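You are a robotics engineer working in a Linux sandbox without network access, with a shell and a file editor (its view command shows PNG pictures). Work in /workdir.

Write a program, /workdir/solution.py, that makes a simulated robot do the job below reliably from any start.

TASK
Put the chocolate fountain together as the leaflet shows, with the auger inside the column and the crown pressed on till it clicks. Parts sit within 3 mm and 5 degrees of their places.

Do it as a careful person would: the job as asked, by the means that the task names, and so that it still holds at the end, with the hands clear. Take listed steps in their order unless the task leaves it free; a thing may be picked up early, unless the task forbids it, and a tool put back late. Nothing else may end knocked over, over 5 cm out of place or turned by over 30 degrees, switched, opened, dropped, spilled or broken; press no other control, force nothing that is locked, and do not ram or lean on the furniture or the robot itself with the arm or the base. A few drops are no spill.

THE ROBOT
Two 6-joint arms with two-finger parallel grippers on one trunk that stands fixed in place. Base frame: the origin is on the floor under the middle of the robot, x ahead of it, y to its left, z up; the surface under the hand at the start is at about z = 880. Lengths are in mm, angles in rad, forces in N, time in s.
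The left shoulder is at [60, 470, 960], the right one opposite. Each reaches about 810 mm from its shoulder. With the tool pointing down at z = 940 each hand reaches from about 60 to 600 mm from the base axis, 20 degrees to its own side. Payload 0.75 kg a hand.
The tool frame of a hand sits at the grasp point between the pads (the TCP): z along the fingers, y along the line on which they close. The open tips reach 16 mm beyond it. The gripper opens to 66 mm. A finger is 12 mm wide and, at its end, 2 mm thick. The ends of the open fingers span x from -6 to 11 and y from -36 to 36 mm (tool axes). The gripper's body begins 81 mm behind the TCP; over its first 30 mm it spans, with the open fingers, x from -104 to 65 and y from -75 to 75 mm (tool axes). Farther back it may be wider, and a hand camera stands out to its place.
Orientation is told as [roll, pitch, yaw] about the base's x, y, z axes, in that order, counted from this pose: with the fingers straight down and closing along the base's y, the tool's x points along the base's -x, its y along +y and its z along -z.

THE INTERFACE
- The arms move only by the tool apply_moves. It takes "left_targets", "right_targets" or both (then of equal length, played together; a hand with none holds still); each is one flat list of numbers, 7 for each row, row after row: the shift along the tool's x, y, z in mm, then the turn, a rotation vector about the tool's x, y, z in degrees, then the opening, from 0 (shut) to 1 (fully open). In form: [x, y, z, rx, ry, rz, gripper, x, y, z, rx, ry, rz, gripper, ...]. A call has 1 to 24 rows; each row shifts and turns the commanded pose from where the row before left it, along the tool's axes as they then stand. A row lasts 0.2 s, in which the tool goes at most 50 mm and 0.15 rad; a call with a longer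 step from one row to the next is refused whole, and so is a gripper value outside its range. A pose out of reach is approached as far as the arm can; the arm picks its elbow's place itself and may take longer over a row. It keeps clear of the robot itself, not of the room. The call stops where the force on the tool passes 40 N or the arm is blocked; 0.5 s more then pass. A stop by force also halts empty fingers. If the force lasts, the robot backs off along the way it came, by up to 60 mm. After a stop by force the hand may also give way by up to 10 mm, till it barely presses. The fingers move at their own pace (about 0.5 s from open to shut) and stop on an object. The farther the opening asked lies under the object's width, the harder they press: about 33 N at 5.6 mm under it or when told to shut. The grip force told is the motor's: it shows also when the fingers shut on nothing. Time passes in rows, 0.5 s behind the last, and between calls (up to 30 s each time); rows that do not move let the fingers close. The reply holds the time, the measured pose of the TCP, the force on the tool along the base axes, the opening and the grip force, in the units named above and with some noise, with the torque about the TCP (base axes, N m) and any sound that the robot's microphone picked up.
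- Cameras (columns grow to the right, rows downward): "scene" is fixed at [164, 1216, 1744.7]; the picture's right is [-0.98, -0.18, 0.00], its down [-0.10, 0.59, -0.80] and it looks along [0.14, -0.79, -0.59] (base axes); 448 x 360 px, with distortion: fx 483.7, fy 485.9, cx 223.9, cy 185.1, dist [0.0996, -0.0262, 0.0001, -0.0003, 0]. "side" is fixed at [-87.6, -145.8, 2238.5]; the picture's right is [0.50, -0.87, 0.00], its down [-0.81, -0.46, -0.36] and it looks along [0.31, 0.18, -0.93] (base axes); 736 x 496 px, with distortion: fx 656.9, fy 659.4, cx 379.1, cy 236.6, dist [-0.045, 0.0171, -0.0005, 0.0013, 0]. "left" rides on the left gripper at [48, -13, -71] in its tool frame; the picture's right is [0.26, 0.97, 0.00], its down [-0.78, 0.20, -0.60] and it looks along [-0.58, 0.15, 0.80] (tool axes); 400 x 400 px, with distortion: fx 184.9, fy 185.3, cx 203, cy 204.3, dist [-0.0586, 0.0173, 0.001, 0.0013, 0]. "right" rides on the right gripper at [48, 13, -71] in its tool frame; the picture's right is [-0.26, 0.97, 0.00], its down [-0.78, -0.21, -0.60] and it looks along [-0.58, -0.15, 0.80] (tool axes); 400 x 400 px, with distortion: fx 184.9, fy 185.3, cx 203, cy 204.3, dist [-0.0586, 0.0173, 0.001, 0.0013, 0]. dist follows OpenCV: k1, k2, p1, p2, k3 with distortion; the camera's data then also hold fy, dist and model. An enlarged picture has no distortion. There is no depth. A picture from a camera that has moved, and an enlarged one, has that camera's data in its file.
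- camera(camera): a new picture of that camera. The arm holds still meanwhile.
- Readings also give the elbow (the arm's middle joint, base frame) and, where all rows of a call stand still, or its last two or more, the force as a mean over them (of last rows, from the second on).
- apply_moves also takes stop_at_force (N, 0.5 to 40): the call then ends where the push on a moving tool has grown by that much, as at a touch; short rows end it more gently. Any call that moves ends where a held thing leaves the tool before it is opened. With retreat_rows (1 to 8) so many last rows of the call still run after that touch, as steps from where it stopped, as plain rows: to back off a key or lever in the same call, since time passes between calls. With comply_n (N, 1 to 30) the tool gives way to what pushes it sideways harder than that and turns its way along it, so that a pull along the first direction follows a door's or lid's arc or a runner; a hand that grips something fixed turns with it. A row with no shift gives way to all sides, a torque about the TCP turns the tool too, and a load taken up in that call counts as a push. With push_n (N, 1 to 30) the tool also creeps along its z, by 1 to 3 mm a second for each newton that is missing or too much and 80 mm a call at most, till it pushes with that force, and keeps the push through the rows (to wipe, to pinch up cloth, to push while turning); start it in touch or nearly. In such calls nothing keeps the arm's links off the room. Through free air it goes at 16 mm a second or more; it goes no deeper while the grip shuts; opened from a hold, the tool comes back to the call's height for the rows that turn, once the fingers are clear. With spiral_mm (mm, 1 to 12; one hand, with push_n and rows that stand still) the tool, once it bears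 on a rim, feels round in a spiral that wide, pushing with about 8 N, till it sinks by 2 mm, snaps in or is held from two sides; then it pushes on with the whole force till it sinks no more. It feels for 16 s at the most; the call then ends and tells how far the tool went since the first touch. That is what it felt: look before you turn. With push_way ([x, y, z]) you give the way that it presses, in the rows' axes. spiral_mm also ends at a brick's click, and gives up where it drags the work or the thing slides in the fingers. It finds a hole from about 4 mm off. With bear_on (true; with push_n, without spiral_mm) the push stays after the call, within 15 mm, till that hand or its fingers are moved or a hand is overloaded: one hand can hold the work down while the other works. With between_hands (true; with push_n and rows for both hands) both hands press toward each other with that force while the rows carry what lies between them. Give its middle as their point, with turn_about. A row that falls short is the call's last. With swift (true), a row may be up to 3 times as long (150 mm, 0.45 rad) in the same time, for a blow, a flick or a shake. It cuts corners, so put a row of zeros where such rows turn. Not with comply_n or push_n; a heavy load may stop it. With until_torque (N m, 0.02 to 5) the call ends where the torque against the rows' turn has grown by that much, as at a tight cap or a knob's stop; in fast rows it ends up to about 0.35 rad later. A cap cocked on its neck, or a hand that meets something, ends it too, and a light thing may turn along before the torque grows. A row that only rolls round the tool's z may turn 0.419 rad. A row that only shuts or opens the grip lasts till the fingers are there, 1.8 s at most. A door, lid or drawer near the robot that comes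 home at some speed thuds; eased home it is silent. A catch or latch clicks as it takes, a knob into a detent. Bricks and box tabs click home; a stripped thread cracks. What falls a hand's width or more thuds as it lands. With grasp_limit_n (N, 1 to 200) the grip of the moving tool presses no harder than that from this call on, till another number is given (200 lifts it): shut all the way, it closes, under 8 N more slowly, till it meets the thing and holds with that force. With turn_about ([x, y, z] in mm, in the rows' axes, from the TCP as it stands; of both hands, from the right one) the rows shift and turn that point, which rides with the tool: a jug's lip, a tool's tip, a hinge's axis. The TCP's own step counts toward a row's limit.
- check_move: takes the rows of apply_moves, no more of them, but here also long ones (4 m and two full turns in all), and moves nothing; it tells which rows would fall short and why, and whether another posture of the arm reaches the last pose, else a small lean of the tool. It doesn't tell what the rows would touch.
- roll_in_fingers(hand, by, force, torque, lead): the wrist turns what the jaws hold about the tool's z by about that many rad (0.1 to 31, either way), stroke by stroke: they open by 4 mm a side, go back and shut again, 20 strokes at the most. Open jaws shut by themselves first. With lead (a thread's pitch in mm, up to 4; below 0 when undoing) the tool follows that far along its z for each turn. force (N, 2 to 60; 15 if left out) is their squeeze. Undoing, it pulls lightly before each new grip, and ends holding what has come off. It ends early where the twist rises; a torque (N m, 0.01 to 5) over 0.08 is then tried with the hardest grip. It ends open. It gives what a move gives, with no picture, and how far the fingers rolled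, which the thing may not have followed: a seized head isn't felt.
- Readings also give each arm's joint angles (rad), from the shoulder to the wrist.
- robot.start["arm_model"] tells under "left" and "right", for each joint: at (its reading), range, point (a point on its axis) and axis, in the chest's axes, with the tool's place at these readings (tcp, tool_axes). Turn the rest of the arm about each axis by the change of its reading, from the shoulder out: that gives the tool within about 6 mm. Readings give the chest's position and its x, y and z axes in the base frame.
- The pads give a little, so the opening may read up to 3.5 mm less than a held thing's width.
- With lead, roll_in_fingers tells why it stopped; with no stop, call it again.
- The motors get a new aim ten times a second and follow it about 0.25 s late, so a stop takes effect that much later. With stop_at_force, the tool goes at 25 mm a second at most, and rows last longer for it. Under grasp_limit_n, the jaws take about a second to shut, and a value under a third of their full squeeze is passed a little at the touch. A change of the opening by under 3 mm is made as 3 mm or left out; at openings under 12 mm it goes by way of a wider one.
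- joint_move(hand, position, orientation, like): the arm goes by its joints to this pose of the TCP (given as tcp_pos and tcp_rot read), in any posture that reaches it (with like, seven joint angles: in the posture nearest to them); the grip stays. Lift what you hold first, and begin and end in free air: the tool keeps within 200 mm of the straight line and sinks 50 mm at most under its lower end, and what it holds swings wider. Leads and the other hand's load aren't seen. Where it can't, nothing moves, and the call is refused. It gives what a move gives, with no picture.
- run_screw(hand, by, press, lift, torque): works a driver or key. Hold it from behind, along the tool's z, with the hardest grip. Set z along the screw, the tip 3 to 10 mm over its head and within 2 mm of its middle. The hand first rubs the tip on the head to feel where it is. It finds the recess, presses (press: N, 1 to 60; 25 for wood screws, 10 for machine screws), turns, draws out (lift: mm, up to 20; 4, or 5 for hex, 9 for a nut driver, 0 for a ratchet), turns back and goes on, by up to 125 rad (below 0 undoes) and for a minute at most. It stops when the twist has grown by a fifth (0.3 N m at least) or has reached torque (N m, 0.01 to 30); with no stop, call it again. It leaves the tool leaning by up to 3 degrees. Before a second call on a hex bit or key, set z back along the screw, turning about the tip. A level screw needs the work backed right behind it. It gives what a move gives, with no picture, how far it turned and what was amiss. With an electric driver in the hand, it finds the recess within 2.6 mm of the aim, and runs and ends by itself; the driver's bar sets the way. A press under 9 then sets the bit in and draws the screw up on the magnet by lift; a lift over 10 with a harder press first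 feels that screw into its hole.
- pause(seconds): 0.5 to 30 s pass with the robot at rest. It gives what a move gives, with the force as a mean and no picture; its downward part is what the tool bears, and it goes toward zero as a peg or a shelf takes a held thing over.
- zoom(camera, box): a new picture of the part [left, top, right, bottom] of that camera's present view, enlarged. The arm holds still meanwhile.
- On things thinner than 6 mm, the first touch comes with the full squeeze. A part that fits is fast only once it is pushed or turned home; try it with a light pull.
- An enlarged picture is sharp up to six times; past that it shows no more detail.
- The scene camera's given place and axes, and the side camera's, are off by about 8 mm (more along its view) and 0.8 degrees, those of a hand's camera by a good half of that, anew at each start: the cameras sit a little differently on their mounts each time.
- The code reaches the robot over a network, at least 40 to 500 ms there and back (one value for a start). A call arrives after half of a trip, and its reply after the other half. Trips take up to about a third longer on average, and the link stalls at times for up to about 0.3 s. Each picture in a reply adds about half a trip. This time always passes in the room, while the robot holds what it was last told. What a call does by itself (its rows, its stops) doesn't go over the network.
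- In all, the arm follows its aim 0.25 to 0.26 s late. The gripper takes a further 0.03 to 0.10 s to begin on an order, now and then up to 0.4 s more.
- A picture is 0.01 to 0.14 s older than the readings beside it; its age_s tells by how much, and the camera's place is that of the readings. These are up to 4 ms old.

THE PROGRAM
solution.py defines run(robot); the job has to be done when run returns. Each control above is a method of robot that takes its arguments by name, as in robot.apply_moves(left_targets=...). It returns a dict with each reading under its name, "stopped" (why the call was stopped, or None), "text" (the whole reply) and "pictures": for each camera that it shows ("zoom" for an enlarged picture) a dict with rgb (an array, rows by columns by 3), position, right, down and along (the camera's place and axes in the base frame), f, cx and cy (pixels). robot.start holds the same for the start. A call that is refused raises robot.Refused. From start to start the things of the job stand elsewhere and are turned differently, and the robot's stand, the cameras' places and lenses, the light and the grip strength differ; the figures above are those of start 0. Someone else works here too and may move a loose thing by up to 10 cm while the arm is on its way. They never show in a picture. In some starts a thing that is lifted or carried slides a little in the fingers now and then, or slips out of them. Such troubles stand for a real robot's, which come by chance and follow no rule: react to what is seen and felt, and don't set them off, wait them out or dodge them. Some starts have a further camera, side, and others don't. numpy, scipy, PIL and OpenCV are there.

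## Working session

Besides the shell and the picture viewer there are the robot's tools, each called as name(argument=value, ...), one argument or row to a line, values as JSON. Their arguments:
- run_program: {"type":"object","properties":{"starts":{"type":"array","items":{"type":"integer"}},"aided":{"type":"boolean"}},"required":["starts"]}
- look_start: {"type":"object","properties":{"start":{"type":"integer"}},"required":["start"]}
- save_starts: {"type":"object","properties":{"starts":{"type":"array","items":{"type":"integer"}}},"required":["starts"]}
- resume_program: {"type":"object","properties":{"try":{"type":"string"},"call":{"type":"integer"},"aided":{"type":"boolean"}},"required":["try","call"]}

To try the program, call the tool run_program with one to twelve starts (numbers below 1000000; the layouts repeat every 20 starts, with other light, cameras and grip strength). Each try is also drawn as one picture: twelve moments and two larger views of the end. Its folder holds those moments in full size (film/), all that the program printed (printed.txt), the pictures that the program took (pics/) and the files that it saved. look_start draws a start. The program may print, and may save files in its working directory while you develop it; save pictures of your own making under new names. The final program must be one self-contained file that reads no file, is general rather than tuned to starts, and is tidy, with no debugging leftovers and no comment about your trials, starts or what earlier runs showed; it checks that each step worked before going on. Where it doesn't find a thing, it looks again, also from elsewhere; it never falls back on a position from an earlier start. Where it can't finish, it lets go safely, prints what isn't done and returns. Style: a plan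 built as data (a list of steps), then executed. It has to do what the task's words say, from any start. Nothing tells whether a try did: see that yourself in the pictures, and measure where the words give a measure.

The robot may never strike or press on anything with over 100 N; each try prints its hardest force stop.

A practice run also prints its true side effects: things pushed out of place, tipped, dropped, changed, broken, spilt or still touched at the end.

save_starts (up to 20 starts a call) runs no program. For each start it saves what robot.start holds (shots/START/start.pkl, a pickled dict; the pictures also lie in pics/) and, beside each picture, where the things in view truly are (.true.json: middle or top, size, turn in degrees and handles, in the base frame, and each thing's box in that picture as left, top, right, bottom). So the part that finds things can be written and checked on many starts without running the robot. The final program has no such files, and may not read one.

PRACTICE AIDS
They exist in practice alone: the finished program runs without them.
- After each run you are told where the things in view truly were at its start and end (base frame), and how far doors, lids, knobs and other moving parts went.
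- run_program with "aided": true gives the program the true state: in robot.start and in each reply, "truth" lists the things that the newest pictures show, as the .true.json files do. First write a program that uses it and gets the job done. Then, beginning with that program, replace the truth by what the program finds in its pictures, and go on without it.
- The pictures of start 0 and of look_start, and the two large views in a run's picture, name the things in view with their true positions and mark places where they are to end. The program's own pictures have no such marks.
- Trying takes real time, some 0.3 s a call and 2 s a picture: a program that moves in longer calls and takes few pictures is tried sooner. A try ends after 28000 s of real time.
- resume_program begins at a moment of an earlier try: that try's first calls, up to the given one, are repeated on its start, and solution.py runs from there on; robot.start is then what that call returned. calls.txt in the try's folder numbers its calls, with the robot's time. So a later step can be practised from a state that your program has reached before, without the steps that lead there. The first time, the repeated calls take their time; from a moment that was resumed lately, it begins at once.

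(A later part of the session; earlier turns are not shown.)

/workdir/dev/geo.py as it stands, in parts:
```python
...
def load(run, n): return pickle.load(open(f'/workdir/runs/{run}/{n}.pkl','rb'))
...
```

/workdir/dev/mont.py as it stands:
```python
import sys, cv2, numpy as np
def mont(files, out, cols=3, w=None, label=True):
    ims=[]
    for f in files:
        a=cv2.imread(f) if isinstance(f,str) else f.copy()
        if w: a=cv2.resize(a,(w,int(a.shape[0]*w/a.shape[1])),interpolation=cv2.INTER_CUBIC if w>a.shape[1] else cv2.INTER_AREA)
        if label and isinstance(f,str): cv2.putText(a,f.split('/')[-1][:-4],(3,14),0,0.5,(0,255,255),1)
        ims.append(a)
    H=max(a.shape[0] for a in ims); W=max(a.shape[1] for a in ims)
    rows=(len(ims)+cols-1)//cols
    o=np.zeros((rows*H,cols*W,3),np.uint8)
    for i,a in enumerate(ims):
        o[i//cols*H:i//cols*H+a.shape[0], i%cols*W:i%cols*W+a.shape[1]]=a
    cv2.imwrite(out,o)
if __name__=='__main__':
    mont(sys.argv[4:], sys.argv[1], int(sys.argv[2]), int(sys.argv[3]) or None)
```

View /workdir/dev/m.png

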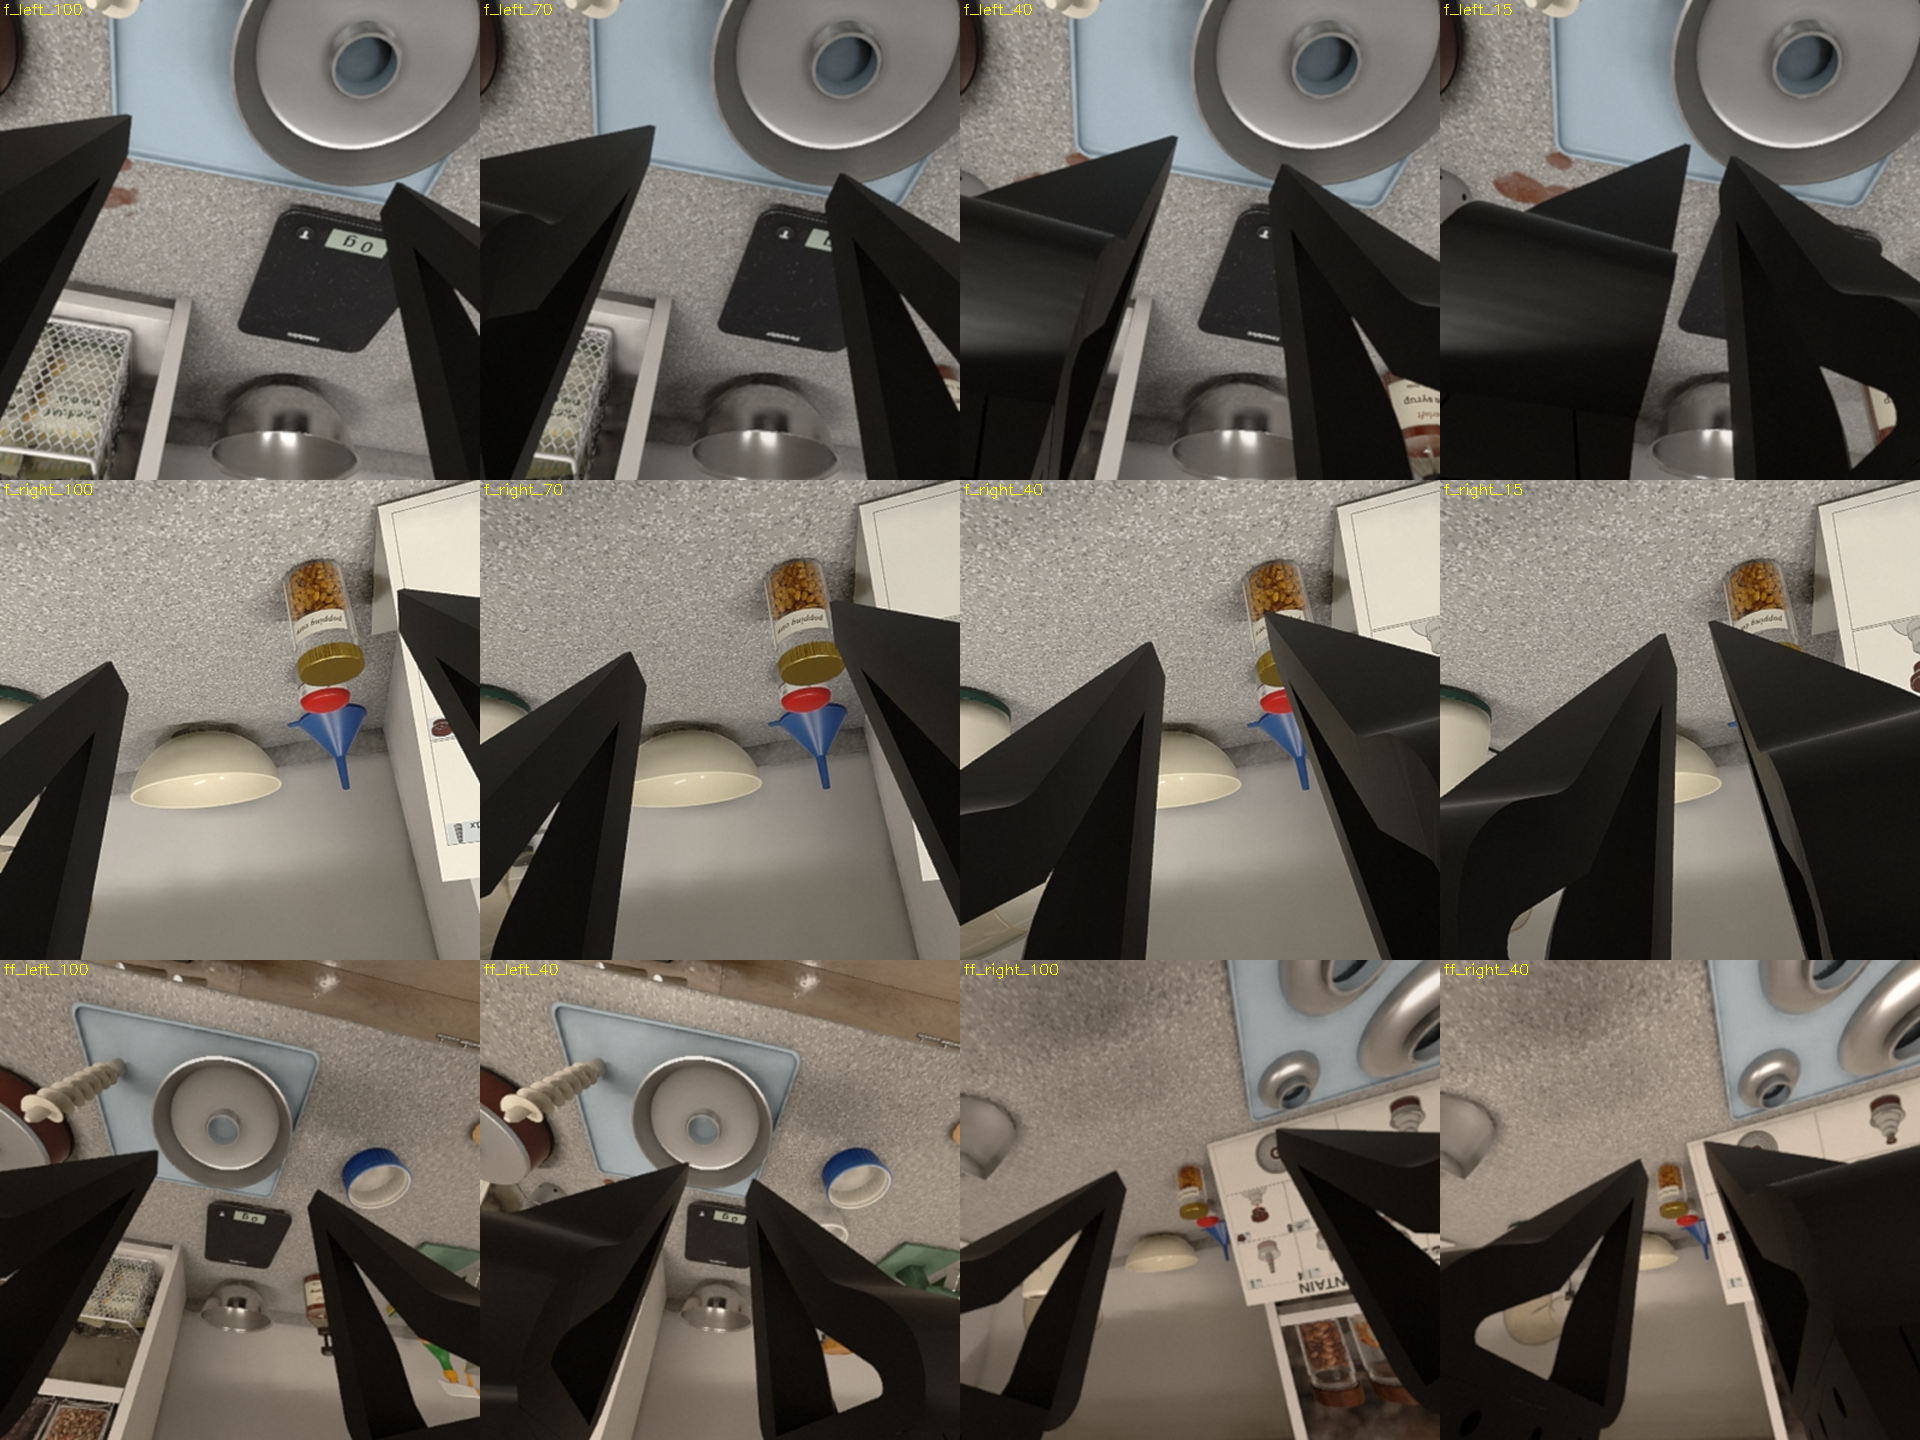

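```bash
cd /workdir; ls; ls dev runs; cat dev/xlib.py; cat dev/geo.py
```

```text
dev
pics
runs
shots
solution.py
start0
dev:
e1.py
e2.py
e3.py
g_aug.py
g_base.py
g_col.py
g_rest.py
geo.py
k1.py
m.png
m2.png
mont.py
scene0.png
scene1.png
xlib.py

runs:
002_start1
003_start0
004_start0
005_start0
006_start0
006_start3
006_start9
import numpy as np, cv2, pickle, time, os
from scipy.spatial.transform import Rotation as Rot
R0 = np.diag([-1., 1., -1.])
np.set_printoptions(precision=2, suppress=True, linewidth=200)
def rot_of(rpy): return Rot.from_euler('xyz', rpy).as_matrix() @ R0
def rpy_of(R): return Rot.from_matrix(R @ R0).as_euler('xyz')
def tool(yaw, dip, roll=0):
    yaw, dip = np.radians(yaw), np.radians(dip)
    z = np.array([np.cos(dip)*np.cos(yaw), np.cos(dip)*np.sin(yaw), -np.sin(dip)])
    y = np.array([-np.sin(yaw), np.cos(yaw), 0])
    return np.column_stack([np.cross(y, z), y, z]) @ Rot.from_euler('z', roll, degrees=True).as_matrix()
class X:
    def __init__(s, robot):
        s.r = robot; s.last = robot.start; s.grip = {'left': 1., 'right': 1.}; s.log = []; s.n = 0
        s.truth = robot.start.get('truth')
    def pose(s, h): return np.array(s.last[h+'_tcp_pos']), rot_of(s.last[h+'_tcp_rot'])
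    def took(s, r):
        if 'left_tcp_pos' in r or 'right_tcp_pos' in r: s.last = {**s.last, **r}
        if r.get('truth'): s.truth = r['truth']
        s.log.append({k: v for k, v in r.items() if k != 'pictures'})
        return r
    def rows(s, h, p, R, step=40., turn=0.12, frm=None):
        p0, Ra = frm or s.pose(h)
        rv = Rot.from_matrix(Ra.T @ R).as_rotvec()
        n = int(max(1, np.ceil(np.linalg.norm(p-p0)/step), np.ceil(np.linalg.norm(rv)/turn)))
        out = []
        for i in range(n):
            Ri = Ra @ Rot.from_rotvec(rv*i/n).as_matrix()
            out.append(list(Ri.T @ (p-p0)/n) + list(np.degrees(rv/n)) + [s.grip[h]])
        return out
    def play(s, h, rows, **kw):
        for i in range(0, len(rows), 24):
            r = s.took(s.r.apply_moves(**{h+'_targets': [float(v) for row in rows[i:i+24] for v in row]}, **kw))
            if r['stopped']: print('STOP', r['stopped']); break
        return r
    def go(s, h, p, R, it=1, **kw):
        p = np.array(p, float)
        for k in range(it):
            r = s.play(h, s.rows(h, p, R), **kw)
            q, Q = s.pose(h)
            print(h, 'go', p, 'err', q-p, np.degrees(Rot.from_matrix(Q @ R.T).as_rotvec()), 'F', r[h+'_contact_force'], 'pics', list(r.get('pictures', {})))
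        return r
    def setgrip(s, h, g, **kw):
        s.grip[h] = g
        return s.play(h, [[0]*6+[g]]*3, **kw)
    def keep(s, name, pic):
        cv2.imwrite(name+'.png', pic['rgb'][:, :, ::-1])
        pickle.dump({**pic, 'state': {k: v for k, v in s.last.items() if k not in ('pictures', 'arm_model')}, 'truth': s.truth}, open(name+'.pkl', 'wb'))
        return pic
    def cam(s, c, name):
        return s.keep(name, list(s.took(s.r.camera(camera=c))['pictures'].values())[0])
    def zoom(s, c, box, name):
        return s.keep(name, s.took(s.r.zoom(camera=c, box=[int(round(b)) for b in box]))['pictures']['zoom'])
    def thing(s, name):
        T = s.truth
        T = T['things'] if isinstance(T, dict) else T
        return [t for t in T if name in t['name']][0]
    def done(s): pickle.dump(s.log, open('log.pkl', 'wb'))
def proj(pic, P):
    P = np.atleast_2d(P) - pic['position']
    x, y, z = P @ pic['right'], P @ pic['down'], P @ pic['along']
    x, y = x/z, y/z
    if 'dist' in pic:
        k1, k2, p1, p2, k3 = pic['dist']; r2 = x*x+y*y; k = 1+k1*r2+k2*r2**2+k3*r2**3
        x, y = x*k+2*p1*x*y+p2*(r2+2*x*x), y*k+p1*(r2+2*y*y)+2*p2*x*y
    return np.column_stack([pic['f']*x+pic['cx'], pic.get('fy', pic['f'])*y+pic['cy']])
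def box_on(pic, pts, pad=1.15, least=66):
    uv = proj(pic, pts); lo, hi = uv.min(0), uv.max(0); c = (lo+hi)/2
    H, W = pic['rgb'].shape[:2]
    h = max((hi-lo)[1]*pad, (hi-lo)[0]*pad*H/W, least*H/400)/2; w = h*W/H
    c = np.clip(c, [w, h], [W-w, H-h])
    return [max(0,c[0]-w), max(0,c[1]-h), min(W,c[0]+w), min(H,c[1]+h)]
def cyl(c, r, z0, z1):
    a = np.linspace(0, 2*np.pi, 24)
    return np.vstack([np.column_stack([c[0]+r*np.cos(a), c[1]+r*np.sin(a), np.full(24, z)]) for z in (z0, z1)])
SH = {'left': np.array([60., 470, 960]), 'right': np.array([60., -470, 960])}
def radial(h, p): return np.degrees(np.arctan2(p[1]-SH[h][1], p[0]-SH[h][0]))
def back(c, yaw, d, z): return np.array([c[0]-d*np.cos(np.radians(yaw)), c[1]-d*np.sin(np.radians(yaw)), z])
def now_cam(x, h):
    s = x.r.start; p0 = s['pictures'][h]; Ra = rot_of(s[h+'_tcp_rot']); p, R = x.pose(h); D = R @ Ra.T
    return {**p0, 'position': p + D @ (p0['position']-s[h+'_tcp_pos']), 'right': D@p0['right'], 'down': D@p0['down'], 'along': D@p0['along']}
"""dev tool: measure profiles by edge fitting with free (r, z)."""
import numpy as np, cv2, pickle, sys
from scipy.spatial.transform import Rotation as Rot
from scipy.ndimage import map_coordinates, gaussian_filter
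from scipy.optimize import least_squares
sys.path.insert(0,'/workdir/dev')
from xlib import proj
from mont import mont
np.set_printoptions(precision=2, suppress=True, linewidth=200)
def load(run, n): return pickle.load(open(f'/workdir/runs/{run}/{n}.pkl','rb'))
def ray(pic, uv):
    uv=np.atleast_2d(uv).astype(float)
    x=np.column_stack([(uv[:,0]-pic['cx'])/pic['f'],(uv[:,1]-pic['cy'])/pic.get('fy',pic['f'])])
    if 'dist' in pic: x=cv2.undistortPoints(x[:,None],np.eye(3),np.array(pic['dist']))[:,0]
    d=x[:,:1]*pic['right']+x[:,1:]*pic['down']+pic['along']
    return d/np.linalg.norm(d,axis=1)[:,None]
def blocked(P, C, prof, eps=0.25):
    d=C-P; L=np.linalg.norm(d,axis=1); d=d/L[:,None]
    out=np.zeros(len(P),bool)
    for (r0,z0),(r1,z1) in zip(prof[:-1],prof[1:]):
        with np.errstate(all='ignore'):
            if abs(z1-z0)<1e-3:
                t=(z0-P[:,2])/d[:,2]; r=np.hypot(P[:,0]+t*d[:,0],P[:,1]+t*d[:,1])
                out|=(t>eps)&(t<L)&(r>min(r0,r1))&(r<max(r0,r1))
            else:
                k=(r1-r0)/(z1-z0); rr=r0+k*(P[:,2]-z0)
                a=d[:,0]**2+d[:,1]**2-(k*d[:,2])**2; b=P[:,0]*d[:,0]+P[:,1]*d[:,1]-rr*k*d[:,2]; c=P[:,0]**2+P[:,1]**2-rr**2
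                q=np.sqrt(b*b-a*c)
                for t in ((-b+q)/a,(-b-q)/a):
                    z=P[:,2]+t*d[:,2]
                    out|=(t>eps)&(t<L)&(z>min(z0,z1))&(z<max(z0,z1))&(q>0.3)
    return out
def frame(x):
    return x[:3], Rot.from_rotvec([x[3],x[4],0]).as_matrix()
def points(prof, rings, sides, C, n=120):
    a=np.linspace(0,2*np.pi,n,endpoint=False); P=[];T=[];I=[]
    for i in rings:
        r,z=prof[i]; P.append(np.column_stack([r*np.cos(a),r*np.sin(a),np.full(n,z)])); T.append(np.column_stack([-np.sin(a),np.cos(a),0*a])); I+=[i]*n
    D=np.hypot(C[0],C[1]); az=np.arctan2(C[1],C[0])
    for i in sides:
        (r0,z0),(r1,z1)=prof[i],prof[i+1]; k=(r1-r0)/(z1-z0); c=np.clip((r0+k*(C[2]-z0))/D,-1,1)
        s=np.linspace(.12,.88,14)
        for sg in (1,-1):
            t=az+sg*np.arccos(c); r=r0+s*(r1-r0)
            P.append(np.column_stack([r*np.cos(t),r*np.sin(t),z0+s*(z1-z0)])); v=np.array([k*np.cos(t),k*np.sin(t),1]); T.append(np.tile(v/np.linalg.norm(v),(14,1))); I+=[100+i]*14
    return np.vstack(P),np.vstack(T),np.array(I)
def model(pic,x,prof,rings,sides):
    o,R=frame(x); C=R.T@(pic['position']-o)
    P,T,I=points(prof,rings,sides,C)
    uv=proj(pic,P@R.T+o); t=proj(pic,(P+.01*T)@R.T+o)-uv; t/=np.linalg.norm(t,axis=1)[:,None]
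    return uv,np.column_stack([-t[:,1],t[:,0]]),P,C,I
def edges(pic,uv,nrm,w):
    img=pic.setdefault('fl',gaussian_filter(pic['rgb'].astype(np.float32),(0.7,0.7,0)))
    s=np.arange(-w-1,w+1.01,.5); tan=np.column_stack([nrm[:,1],-nrm[:,0]])
    prof=0
    for k in (-3,-1.5,0,1.5,3):
        q=uv[:,None]+s[None,:,None]*nrm[:,None]+k*tan[:,None]
        prof=prof+cv2.remap(img,q[...,0].astype(np.float32),q[...,1].astype(np.float32),cv2.INTER_CUBIC,borderMode=cv2.BORDER_REPLICATE)/5
    g=np.linalg.norm(prof[:,2:]-prof[:,:-2],axis=2); s=s[1:-1]
    pk=np.zeros_like(g,bool); pk[:,1:-1]=(g[:,1:-1]>g[:,:-2])&(g[:,1:-1]>=g[:,2:])&(g[:,1:-1]>2.5)
    sc=np.where(pk,np.sqrt(np.minimum(g,25))*np.exp(-.5*(s/(.7*w))**2),0); j=np.clip(sc.argmax(1),1,len(s)-2); i=np.arange(len(j))
    a,b,c=g[i,j-1],g[i,j],g[i,j+1]
    off=s[j]+.25*(a-c)/np.minimum(a-2*b+c,-1e-6)
    return off, sc.max(1)>0
def fit(views,xs,par,free,build,rings,sides,ws=(10,6,4,3,2,2),free_from=0):
    par=dict(par); xs=[np.array(x,float) for x in xs]
    for it,w in enumerate(ws):
        obs=[]; prof=build(par); fr=free if it>=free_from else []
        for vi,v in enumerate(views):
            for pic in v:
                uv,n,P,C,I=model(pic,xs[vi],prof,rings,sides); H,W=pic['rgb'].shape[:2]
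                ok=~blocked(P,C,prof)&(uv>4).all(1)&(uv<[W-5,H-5]).all(1)
                off,good=edges(pic,np.clip(uv,-50,900),n,w); ok&=good
                obs.append((vi,pic,ok,(uv+off[:,None]*n)[ok],n[ok],I[ok]))
        def res(z):
            p=dict(par); p.update(zip(fr,z[5*len(xs):])); prof=build(p)
            return np.concatenate([((model(pic,z[5*vi:5*vi+5],prof,rings,sides)[0][ok]-e)*n).sum(1) for vi,pic,ok,e,n,I in obs]+[.3*(z[5*len(xs):]-[par[k] for k in fr])])
        z0=np.concatenate(xs+[[par[k] for k in fr]])
        r=least_squares(res,z0,loss='cauchy',f_scale=max(.3,w/6),x_scale='jac',max_nfev=15)
        xs=[r.x[5*i:5*i+5] for i in range(len(xs))]; par.update(zip(fr,r.x[5*len(xs):]))
    e=res(r.x); I=np.concatenate([o[5] for o in obs]); e=e[:len(I)]
    print('med res',np.median(abs(e)),{int(i):(int((I==i).sum()),round(float(np.median(abs(e[I==i]))),2)) for i in np.unique(I)})
    print({k:round(float(v),2) for k,v in par.items()})
    for x in xs: print(x[:3],np.degrees(x[3:]))
    return xs,par
def draw(pic,x,prof,rings,sides,k=2):
    im=cv2.resize(pic['rgb'][:,:,::-1],None,fx=k,fy=k,interpolation=cv2.INTER_CUBIC)
    uv,n,P,C,I=model(pic,x,prof,rings,sides); ok=~blocked(P,C,prof)
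    for p in uv[ok]:
        if abs(p).max()<2000: cv2.circle(im,tuple(int(v) for v in ((p+.5)*k-.5)*16),14,(0,255,0),-1,cv2.LINE_AA,4)
    return cv2.rotate(im,cv2.ROTATE_180) if pic['rgb'].shape[0]==400 else im
def search(pic,x,prof,rings,sides,span=25):
    """coarse search over the position in the camera's frame"""
    g=gaussian_filter(pic['rgb'].astype(np.float32),(1.5,1.5,0)); gy,gx=np.gradient(g,axis=(0,1)); H,W=g.shape[:2]
    best=(-1,None); x=np.array(x,float)
    for dz in np.linspace(-span/2,span/2,7):
      for tx in (-4,0,4):
        y=x.copy(); d=x[:3]+[0,0,prof[:,1].mean()]-pic['position']; D=np.linalg.norm(d); y[:3]+=d/D*dz; y[3:5]+=np.radians(tx)*pic['right'][:2]
        uv,n,P,C,I=model(pic,y,prof,rings,sides); ok=~blocked(P,C,prof); uv=uv[ok][::3]; n=n[ok][::3]
        m=span*pic['f']/D; sh=np.stack(np.meshgrid(np.arange(-m,m,2.5),np.arange(-m,m,2.5)),-1).reshape(-1,2)
        q=np.rint(uv[None]+sh[:,None]).astype(int); ins=(q>=0).all(2)&(q<[W,H]).all(2); q=np.clip(q,0,[W-1,H-1])
        v=np.linalg.norm(gx[q[...,1],q[...,0]]*n[:,0,None]+gy[q[...,1],q[...,0]]*n[:,1,None],axis=2); t=np.linalg.norm(-gx[q[...,1],q[...,0]]*n[:,1,None]+gy[q[...,1],q[...,0]]*n[:,0,None],axis=2)
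        s=(ins*(v-t)/(v+t+2)).mean(1); j=s.argmax()
        if s[j]>best[0]:
            c=y[:3]+[0,0,prof[:,1].mean()]; Z=(c-pic['position'])@pic['along']
            z=y.copy(); z[:3]+=Z/pic['f']*(sh[j,0]*pic['right']+sh[j,1]*pic['down']); best=(s[j],z)
    print('search',best[0],best[1]); return best[1]
```

```bash
cd /workdir; cat dev/e3.py; cat dev/k1.py; cat dev/g_base.py; cat dev/g_rest.py; cat dev/g_col.py; cat dev/g_aug.py; cat dev/mont.py
```

```text
def run(robot):
    x = X(robot)
    T = {t['name']: np.array(t['centre']) for t in robot.start['truth']}
    b = T['fountain base']
    x.go('left', [300,400,1130], tool(0,80))
    x.go('right', [300,-400,1100], tool(0,60))
    for h in ('left','right'):
        for g in (1,.7,.4,.15):
            x.setgrip(h,g)
            x.zoom(h,[100,110,300,310],f'f_{h}_{int(g*100)}')
            if g in (1,.4): x.cam(h,f'ff_{h}_{int(g*100)}')
        x.setgrip(h,1)
    n = 0
    for h, sgn in (('left',1),('right',-1)):
        other = T['fountain basin'] if h=='left' else T['large fountain tier']
        rr, hh = (92,36) if h=='left' else (66,36)
        poses = []
        for tgt,r,z0,z1,name in ((other,rr,885,885+hh,'basin' if h=='left' else 'large'),(b,82,880,992,'base')):
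            y0 = radial(h,tgt)
            for dy,dip,d,z,roll in ((0,85,40,1120,0),(0,60,120,1120,0),(35*sgn,70,80,1130,0),(0,45,120,1130,25),(25*sgn,45,130,1130,-25),(0,55,200,1220,0),(0,80,120,1120,0),(0,35,170,1140,0)):
                if name=='large': z -= 100
                poses.append((back(tgt,y0+dy,d,z),tool(y0+dy,dip,roll),tgt,r,z0,z1,name))
        for p,R,tgt,r,z0,z1,name in poses:
            rows = x.rows(h,p,R)
            try:
                rep = x.play(h, rows)
            except robot.Refused as e:
                print('refused', e); continue
            if 'out of reach' in rep['text']: print('short', name, p)
            c = now_cam(x,h)
            try:
                pic = x.took(robot.zoom(camera=h, box=[int(round(v)) for v in box_on(c, cyl(tgt,r+15,z0,z1))]))['pictures']['zoom']
            except robot.Refused as e:
                print('refused', e); continue
            a = x.pose(h)
            x.took(robot.pause(seconds=0.5))
            pic['target'] = (name,tgt); pic['hand']=h
            x.keep(f'k_{n:02d}', pic); n += 1
            q,Q = x.pose(h)
            print(h,name,'creep',q-a[0],'mount',Q.T@(pic['position']-q),np.round(1000*Q.T@pic['along']))
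        x.go(h,[230,sgn*420,1180],tool(0,60))
    x.done()
import pickle, numpy as np
from xlib import *
from scipy.optimize import least_squares
st=pickle.load(open('../shots/0/start.pkl','rb'))
J=[0,1,3,4,5,6]
def mk(st,h):
    m=st['arm_model'][h]; at=np.array(m['at'])[J]; pts=np.array(m['point'])[J]+[0,0,960]; ax=np.array(m['axis'])[J]; ax/=np.linalg.norm(ax,axis=1)[:,None]
    tcp=np.array(m['tcp'])+[0,0,960]; R=np.array(m['tool_axes']).T
    def fk(q):
        Q=np.eye(3); t=np.zeros(3)
        for a,p,d in zip(ax,pts,q-at):
            r=Rot.from_rotvec(a*d).as_matrix(); t=t+Q@(p-r@p); Q=Q@r
        return Q@tcp+t,Q@R
    return fk
for h in ('left','right'):
    fk=mk(st,h); E=[]
    for r in pickle.load(open('../runs/005_start0/log.pkl','rb')):
        if h+'_tcp_pos' in r:
            p,R=fk(np.array(r[h+'_joint angles'])[J]); E.append(np.r_[p-r[h+'_tcp_pos'],1000*Rot.from_matrix(R@rot_of(r[h+'_tcp_rot']).T).as_rotvec()])
    print(h,np.mean(E,0),np.std(E,0),np.abs(E).max(0))
    p,R=fk(np.zeros(6)); print(p,R)
import glob
for n in 'base base_0 base_1 basefar large crown crown_0 crowntop'.split():
    p=pickle.load(open(f'../runs/005_start0/{n}.pkl','rb')); d=p['state']; h='right'
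    R=rot_of(d[h+'_tcp_rot']); print(n,R.T@(p['position']-d[h+'_tcp_pos']),np.round(1000*R.T@p['along']))
fk=mk(st,'left')
def ik(p,R,q): return least_squares(lambda q:np.r_[fk(q)[0]-p,200*Rot.from_matrix(fk(q)[1]@R.T).as_rotvec()],q).x
L=pickle.load(open('../runs/004_start0/log.pkl','rb'))
p=np.array(L[0]['left_tcp_pos']); R=rot_of([0,0,0]); q0=np.array(L[0]['left_joint angles'])[J]
for d,r in zip([(0,0,0)]+[(2,0,0)]*5+[(-2,0,0)]*5+[(0,2,0)]*5+[(0,-2,0)]*5+[(0,0,2)]*5+[(0,0,-2)]*5,L):
    p=p+R@d; qc=ik(p,R,q0); qm=ik(np.array(r['left_tcp_pos']),rot_of(r['left_tcp_rot']),q0)
    print(d,np.round(1000*(qm-q0),1),np.round(1000*(qc-qm),1))
from geo import *
R='005_start0'
par=dict(rf=80,zf=7,rb=78,zp=64,rp=79,zt=72,cp=2,rB=19.5,zB=91,rB2=16.5,zB2=94,rpin=4,zpin=109,rpin2=2,H=112)
def build(p): return np.array([(0,0),(p['rf'],0),(p['rf'],p['zf']),(p['rb'],p['zf']),(p['rb'],p['zp']),(p['rp'],p['zp']),(p['rp'],p['zt']-p['cp']),(p['rp']-p['cp'],p['zt']),(p['rB'],p['zt']),(p['rB'],p['zB']),(p['rB2'],p['zB2']),(p['rpin'],p['zB2']),(p['rpin'],p['zpin']),(p['rpin2'],p['H']),(0,p['H'])])
rings=[1,2,5,7,8,9,10,11,12,13]; sides=[3,5,8,11]
V=[[load(R,n) for n in g] for g in (('base','base_0','base_1'),('basefar','basefar_0','basefar_1'))]+[[load('004_start0','l0')]]
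V=V[:2]
x0=[390,150,880,0,0]
xs=[search(v[0],x0,build(par),rings,sides) for v in V]
xs,_=fit([v[:1] for v in V],xs,par,[],build,rings,sides,ws=(6,4,3,2))
xs,par=fit(V,xs,par,[k for k in par if k not in('rf','H')],build,rings,sides,ws=(12,8,6,4,3,2,2))
mont([draw(p,x,build(par),rings,sides) for v,x in zip(V,xs) for p in v],'m.png',3,600)
from geo import *
R='005_start0'
ims=[]
def do(name,groups,x0,par,fixed,build,rings,sides,show):
    print('==',name)
    V=[[load(R,n) for n in g] for g in groups]
    xs=[search(v[0],list(x0)+[0,0],build(par),rings,sides,span=16) for v in V]
    xs,_=fit([v[:1] for v in V],xs,par,[],build,rings,sides,ws=(5,4,3))
    xs,par=fit(V,xs,par,[k for k in par if k not in fixed],build,rings,sides,ws=(8,5,4,3,3,2,2),free_from=2)
    for a,b in show: ims.append(draw(V[a][b],xs[a],build(par),rings,sides))
which=sys.argv[1:]
if 'basin' in which:
  do('basin',[('basintop','basintop_0','basintop_1'),('basin','basin_0')],[345,473,885],
   dict(ri=21,ro=24.5,zc=18,rc=23,zh=20,zf=3,rw=76,R=91.5,Ri=89,H=36,Ho=36,z0=0.3),['R','Ho'],
   lambda p:np.array([(p['ri'],p['z0']),(p['rw']+2,0),(p['R'],p['Ho']-1),(p['Ri'],p['H']),(p['rw'],p['zf']),(p['ro'],p['zf']),(p['ro'],p['zc']),(p['rc'],p['zh']),(p['ri'],p['zh']),(p['ri'],p['z0'])]),
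   [0,2,3,4,5,6,7,8],[5],[(0,1),(0,2),(1,1),(1,0)])
if 'column' in which:
  do('column',[('column','column_0','column_1','column_2','column_3')],[564,185,880],
   dict(r1=29,z1=50,r2=25,z2=90,r3=21,z3=130,r4=17.5,H=172,ri=15,c=1.3,d=0.6),['r1','H','ri','d'],
   lambda p:np.array([(p['ri'],0),(p['r1'],0),(p['r1'],p['z1']-p['d']),(p['r2'],p['z1']),(p['r2'],p['z2']-p['d']),(p['r3'],p['z2']),(p['r3'],p['z3']-p['d']),(p['r4'],p['z3']),(p['r4'],p['H']-p['c']),(p['r4']-p['c'],p['H']),(p['ri'],p['H']),(p['ri'],0)]),
   [1,2,3,4,5,6,7,8,9],[1,3,5,7],[(0,1),(0,2),(0,3),(0,4)])
for n,c,Rr,H,ri in (('large',[402,-51],66,36,25.5),('medium',[304,-160],53,34,21.5),('small',[426,-199],41,32,18)):
  if n in which:
   do(n,[(n,n+'_0',n+'_1'),(n+'top',n+'top_0',n+'top_1')],c+[885],
   dict(R=Rr,H=H,ri=ri,ro=ri+3.5,rc=ri+2.5,zc=H-1,zd=H-15,zi=H-14),['R','H'],
   lambda p:np.array([(p['R']-1,0),(p['R'],0),(p['R']*.7+p['ro']*.3,p['zd']*.62),(p['ro'],p['zd']),(p['ro'],p['zc']),(p['rc'],p['H']),(p['ri'],p['H']),(p['ri'],p['zi']),(p['R']*.7+p['ro']*.3-1,p['zd']*.62-1),(p['R']-1,0)]),
   [1,3,4,5,6,7],[3],[(0,1),(0,2),(1,1),(1,2)])
if 'crown' in which:
  do('crown',[('crown','crown_0'),('crowntop','crowntop_0')],[285,-30,885],
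   dict(R=28,H=28,Ri=26,ri=14.5,zi=17,zi2=14,ro=21,zo=15,zr=21,rs=18),['R','H','rs','zo'],
   lambda p:np.array([(p['rs'],0),(p['ro'],0),(p['ro'],p['zo']),(p['R'],p['zr']),(p['R'],p['H']),(p['Ri'],p['H']),(p['ri'],p['zi']),(p['ri'],p['zi2']),(p['rs'],p['zi2']),(p['rs'],0)]),
   [1,3,4,5,6,7],[1,3],[(0,0),(0,1),(1,1),(1,0)])
mont(ims,'m.png',4,480)
from geo import *
R='005_start0'
V=[[load(R,n) for n in ('column','column_0','column_1','column_2','column_3')]]
par=dict(r1=29,z1=51,r2=23.7,z2=92.5,r3=20.5,z3=131.5,r4=17.3,H=172,ri=14.5,c=1.3,d=0.5,d1=0.5,b=0)
build=lambda p:np.array([(p['ri'],0),(p['r1'],p['b']),(p['r1'],p['z1']-p['d1']),(p['r1']-p['d1'],p['z1']),(p['r2'],p['z1']),(p['r2'],p['z2']-p['d']),(p['r2']-p['d'],p['z2']),(p['r3'],p['z2']),(p['r3'],p['z3']-p['d']),(p['r3']-p['d'],p['z3']),(p['r4'],p['z3']),(p['r4'],p['H']-p['c']),(p['r4']-p['c'],p['H']),(p['ri'],p['H']),(p['ri'],0)])
rings=[1,2,3,4,5,6,7,8,9,10,11,12]; sides=[1,4,7,10]
xs=[[575.6,181.7,881,0.02,-0.01]]
xs,par=fit([V[0][1:]],xs,par,[k for k in par if k not in('H','ri','b')],build,rings,sides,ws=(8,6,5,4,3,2,2),free_from=0)
mont([draw(p,xs[0],build(par),rings,sides,3)[200:1000,200:1000] for p in V[0][2:]],'m.png',3,640)
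from geo import *
R='005_start0'
pics=[load(R,n) for n in ('auger','auger_0','auger_1','auger_2','auger_3')]
# rectify: render the picture onto the vertical plane through the axis, facing the camera
def rect(pic,x,z0,z1,k=12):
    o,Rm=frame(np.array(x)); C=Rm.T@(pic['position']-o); u=np.array([-C[1],C[0],0]); u/=np.linalg.norm(u)
    s,z=np.meshgrid(np.arange(-20,20,1/k),np.arange(z1,z0,-1/k))
    P=s[...,None]*u+z[...,None]*[0,0,1]
    uv=proj(pic,P.reshape(-1,3)@Rm.T+o).reshape(*s.shape,2).astype(np.float32)
    im=cv2.remap(pic['rgb'][:,:,::-1].copy(),uv[...,0],uv[...,1],cv2.INTER_CUBIC)
    for zz in range(int(z0//10*10),int(z1),10): y=int((z1-zz)*k); cv2.line(im,(0,y),(25,y),(0,255,255),1); cv2.putText(im,str(zz),(0,y-2),0,.4,(0,255,255),1)
    for ss in (-13,-5,0,5,13): cv2.line(im,(int((20+ss)*k),0),(int((20+ss)*k),25),(0,255,0),1)
    print(C)
    return im
x=[309,333,882,0.03,-0.02]
mont([rect(pics[2],x,100,165),rect(pics[3],x,40,105),rect(pics[4],x,-10,55)],'m2.png',3)
import sys, cv2, numpy as np
def mont(files, out, cols=3, w=None, label=True):
    ims=[]
    for f in files:
        a=cv2.imread(f) if isinstance(f,str) else f.copy()
        if w: a=cv2.resize(a,(w,int(a.shape[0]*w/a.shape[1])),interpolation=cv2.INTER_CUBIC if w>a.shape[1] else cv2.INTER_AREA)
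        if label and isinstance(f,str): cv2.putText(a,f.split('/')[-1][:-4],(3,14),0,0.5,(0,255,255),1)
        ims.append(a)
    H=max(a.shape[0] for a in ims); W=max(a.shape[1] for a in ims)
    rows=(len(ims)+cols-1)//cols
    o=np.zeros((rows*H,cols*W,3),np.uint8)
    for i,a in enumerate(ims):
        o[i//cols*H:i//cols*H+a.shape[0], i%cols*W:i%cols*W+a.shape[1]]=a
    cv2.imwrite(out,o)
if __name__=='__main__':
    mont(sys.argv[4:], sys.argv[1], int(sys.argv[2]), int(sys.argv[3]) or None)
```

```bash
cd /workdir; ls start0/pics shots/0 shots/0/pics; python dev/mont.py dev/m.png 2 736 start0/pics/000_scene.png start0/pics/000_side.png start0/pics/000_left.png start0/pics/000_right.png; cat shots/0/pics/*scene.true.json | head -c 5000; python - <<'E'
import pickle
s=pickle.load(open('/workdir/shots/0/start.pkl','rb'))
print({k:v for k,v in s.items() if k not in('pictures','text')})
E
```

```text
shots/0:
pics
start.pkl

shots/0/pics:
000_left.json
000_left.png
000_left.true.json
000_right.json
000_right.png
000_right.true.json
000_scene.json
000_scene.png
000_scene.true.json
000_side.json
000_side.png
000_side.true.json

start0/pics:
000_left.json
000_left.png
000_right.json
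000_right.png
000_scene.json
000_scene.png
000_side.json
000_side.png
{"time_s": 0.0, "things": [{"name": "fountain base", "centre": [390.0, 150.0, 936.0], "size": [160.0, 160.0, 112.0], "yaw": -90.0, "tilt": 0, "foot_top_z": [880.0, 992.0], "box": [181, 172, 237, 225]}, {"name": "fountain basin", "centre": [345.0, 473.0, 903.0], "size": [183.0, 183.0, 36.0], "yaw": -87.0, "tilt": 0, "foot_top_z": [885.0, 921.0], "box": [160, 254, 242, 320]}, {"name": "fountain auger", "centre": [299.0, 331.0, 961.0], "size": [26.0, 26.0, 152.0], "yaw": -87.0, "tilt": 0, "foot_top_z": [885.0, 1037.0], "box": [226, 206, 237, 256]}, {"name": "fountain column", "centre": [564.0, 185.0, 966.0], "size": [58.0, 58.0, 172.0], "yaw": 108.0, "tilt": 0, "foot_top_z": [880.0, 1052.0], "box": [135, 155, 158, 215]}, {"name": "large fountain tier", "centre": [402.0, -51.0, 903.0], "size": [132.0, 132.0, 36.0], "yaw": -90.0, "tilt": 0, "foot_top_z": [885.0, 921.0], "box": [198, 154, 239, 178]}, {"name": "medium fountain tier", "centre": [304.0, -160.0, 902.0], "size": [106.0, 106.0, 34.0], "yaw": -90.0, "tilt": 0, "foot_top_z": [885.0, 919.0], "box": [238, 141, 268, 161]}, {"name": "small fountain tier", "centre": [426.0, -199.0, 901.0], "size": [82.0, 82.0, 32.0], "yaw": -90.0, "tilt": 0, "foot_top_z": [885.0, 917.0], "box": [207, 132, 229, 150]}, {"name": "fountain crown", "centre": [285.0, -30.0, 899.0], "size": [56.0, 56.0, 28.0], "yaw": -90.0, "tilt": 0, "foot_top_z": [885.0, 913.0], "box": [244, 163, 262, 179]}, {"name": "blue tray", "centre": [360.0, -115.0, 886.0], "size": [280.0, 235.0, 12.0], "yaw": -90.0, "tilt": 0, "foot_top_z": [880.0, 892.0], "box": [190, 133, 273, 187]}, {"name": "leaflet", "centre": [578.0, -115.0, 1013.0], "size": [420.0, 193.0, 265.0], "yaw": -90.0, "tilt": 0, "foot_top_z":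 [880.0, 1145.0], "box": [121, 52, 210, 193]}, {"name": "blue tray", "centre": [355.0, 433.0, 891.0], "size": [280.0, 235.0, 22.0], "yaw": -87.0, "tilt": 0, "foot_top_z": [880.0, 902.0], "box": [138, 236, 254, 336]}, {"name": "kitchen scale tare button", "centre": [514.0, 485.0, 899.0], "handles": [[514.0, 485.0, 901.0]], "moves": "slides", "axis": [0.0, 0.0, -1.0], "now": -0.0, "shut_open": [0.0, 2.0], "box": [125, 281, 132, 287]}, {"name": "chocolate chip jar", "centre": [727.0, 129.0, 1236.0], "size": [94.0, 94.0, 91.0], "yaw": -90.0, "tilt": 0, "foot_top_z": [1191.0, 1282.0], "box": [58, 62, 101, 101]}, {"name": "jar lid", "centre": [550.0, -380.0, 972.0], "size": [55.0, 54.0, 13.0], "yaw": -80.0, "tilt": 0, "foot_top_z": [965.0, 978.0]}, {"name": "cracker bag", "centre": [727.0, 202.0, 994.0], "size": [93.0, 31.0, 132.0], "yaw": -90.0, "tilt": 0, "foot_top_z": [928.0, 1060.0], "box": [74, 145, 95, 202]}]}{'stopped': None, 'clock': 0.0, 'left_tcp_pos': [305.8, 180.3, 1123.0], 'left_tcp_rot': [0.016, 0.012, -0.002], 'left_contact_force': [0.3, -0.7, 0.1], 'left_torque': [0.03, 0.02, -0.01], 'left_grip_width': 66.0, 'left_gripper_force': 0.1, 'left_joint angles': [0.867, 0.11, 0.0, 1.222, 0.0, 1.831, 0.864], 'left_elbow': [119.9, 400.0, 1252.1], 'right_tcp_pos': [283.0, -57.1, 1121.9], 'right_tcp_rot': [-0.018, 0.011, 0.007], 'right_contact_force': [-0.3, 1.0, 0.2], 'right_torque': [0.01, 0.02, 0.05], 'right_grip_width': 66.0, 'right_gripper_force': 0.0, 'right_joint angles': [1.075, 0.543, 0.0, 0.559, 0.002, 2.061, 1.068], 'right_elbow': [157.9, -289.1, 1185.8], 'chest position': [0.1, -0.1, 960.0], 'chest axes': [[1.0, -0.0002, 0.0], [0.0002, 1.0, 0.0], [0.0, 0.0, 1.0]], 'arm_model': {'left': {'at': [0.8676, 0.11048, 0.0, 1.22103, -0.00087, 1.83033, 0.86429], 'range':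 [[-3.05433, 3.05433], [-1.81514, 1.22173], [0.0, 0.0], [0.03491, 3.10669], [-3.05433, 3.05433], [-1.8326, 2.19911], [-3.05433, 3.05433]], 'point': [[60.0, 470.0, -48.0], [60.0, 470.0, 0.0], [60.0, 470.0, 0.0], [119.7, 399.6, 291.6], [245.3, 251.4, 339.0], [308.2, 177.3, 362.7], [306.9, 179.0, 258.0]], 'axis': [[0.0, 0.0, -1.0], [0.7627, 0.6467, 0.0], [0.0, 0.0, 0.0], [0.7627, 0.6467, 0.0], [-0.6283, 0.741, -0.237], [0.7626, 0.6469, 0.0008], [0.0125, -0.0159, 0.9998]], 'slides': [False, False, False, False, False, False, False], 'tcp': [305.8, 180.5, 163.0], 'tool_axes': [[-0.9999, 0.0021, 0.0117], [0.0023, 0.9999, 0.0159], [-0.0117, 0.0159, -0.9998]]}, 'right': {'at': [1.07547, 0.5435, 0.0, 0.55851, 0.0014, 2.06106, 1.06814], 'range': [[-3.05433, 3.05433], [-1.81514, 1.22173], [0.0, 0.0], [0.03491, 3.10669], [-3.05433, 3.05433], [-1.8326, 2.19911], [-3.05433, 3.05433]], 'point': [[60.0, -470.0, -48.1], [60.0, -470.0, 0.0], [60.0, -470.0, 0.0], [158.0, -288.7, 226.0], [242.8, -131.7, 316.4], [285.2, -53.2, 361.5], [284.0, -55.1, 256.8]], 'axis': [[0.0, 0.0, 1.0], [-0.8798, 0.4753, 0.0], [0.0, 0.0, 0.0], [-0.8798, 0.4753, 0.0], [0.424, 0.7849, 0.4518], [-0.8801, 0.4747, 0.0013], [-0.0113, -0.0182, -0.9998]], 'slides': [False, False, False, False, False, False, False], 'tcp': [283.0, -56.8, 161.8], 'tool_axes': [[-0.9999, -0.0071, 0.0106], [-0.0073, 0.9998, -0.0181], [-0.0105, -0.0182, -0.9998]]}}}
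```

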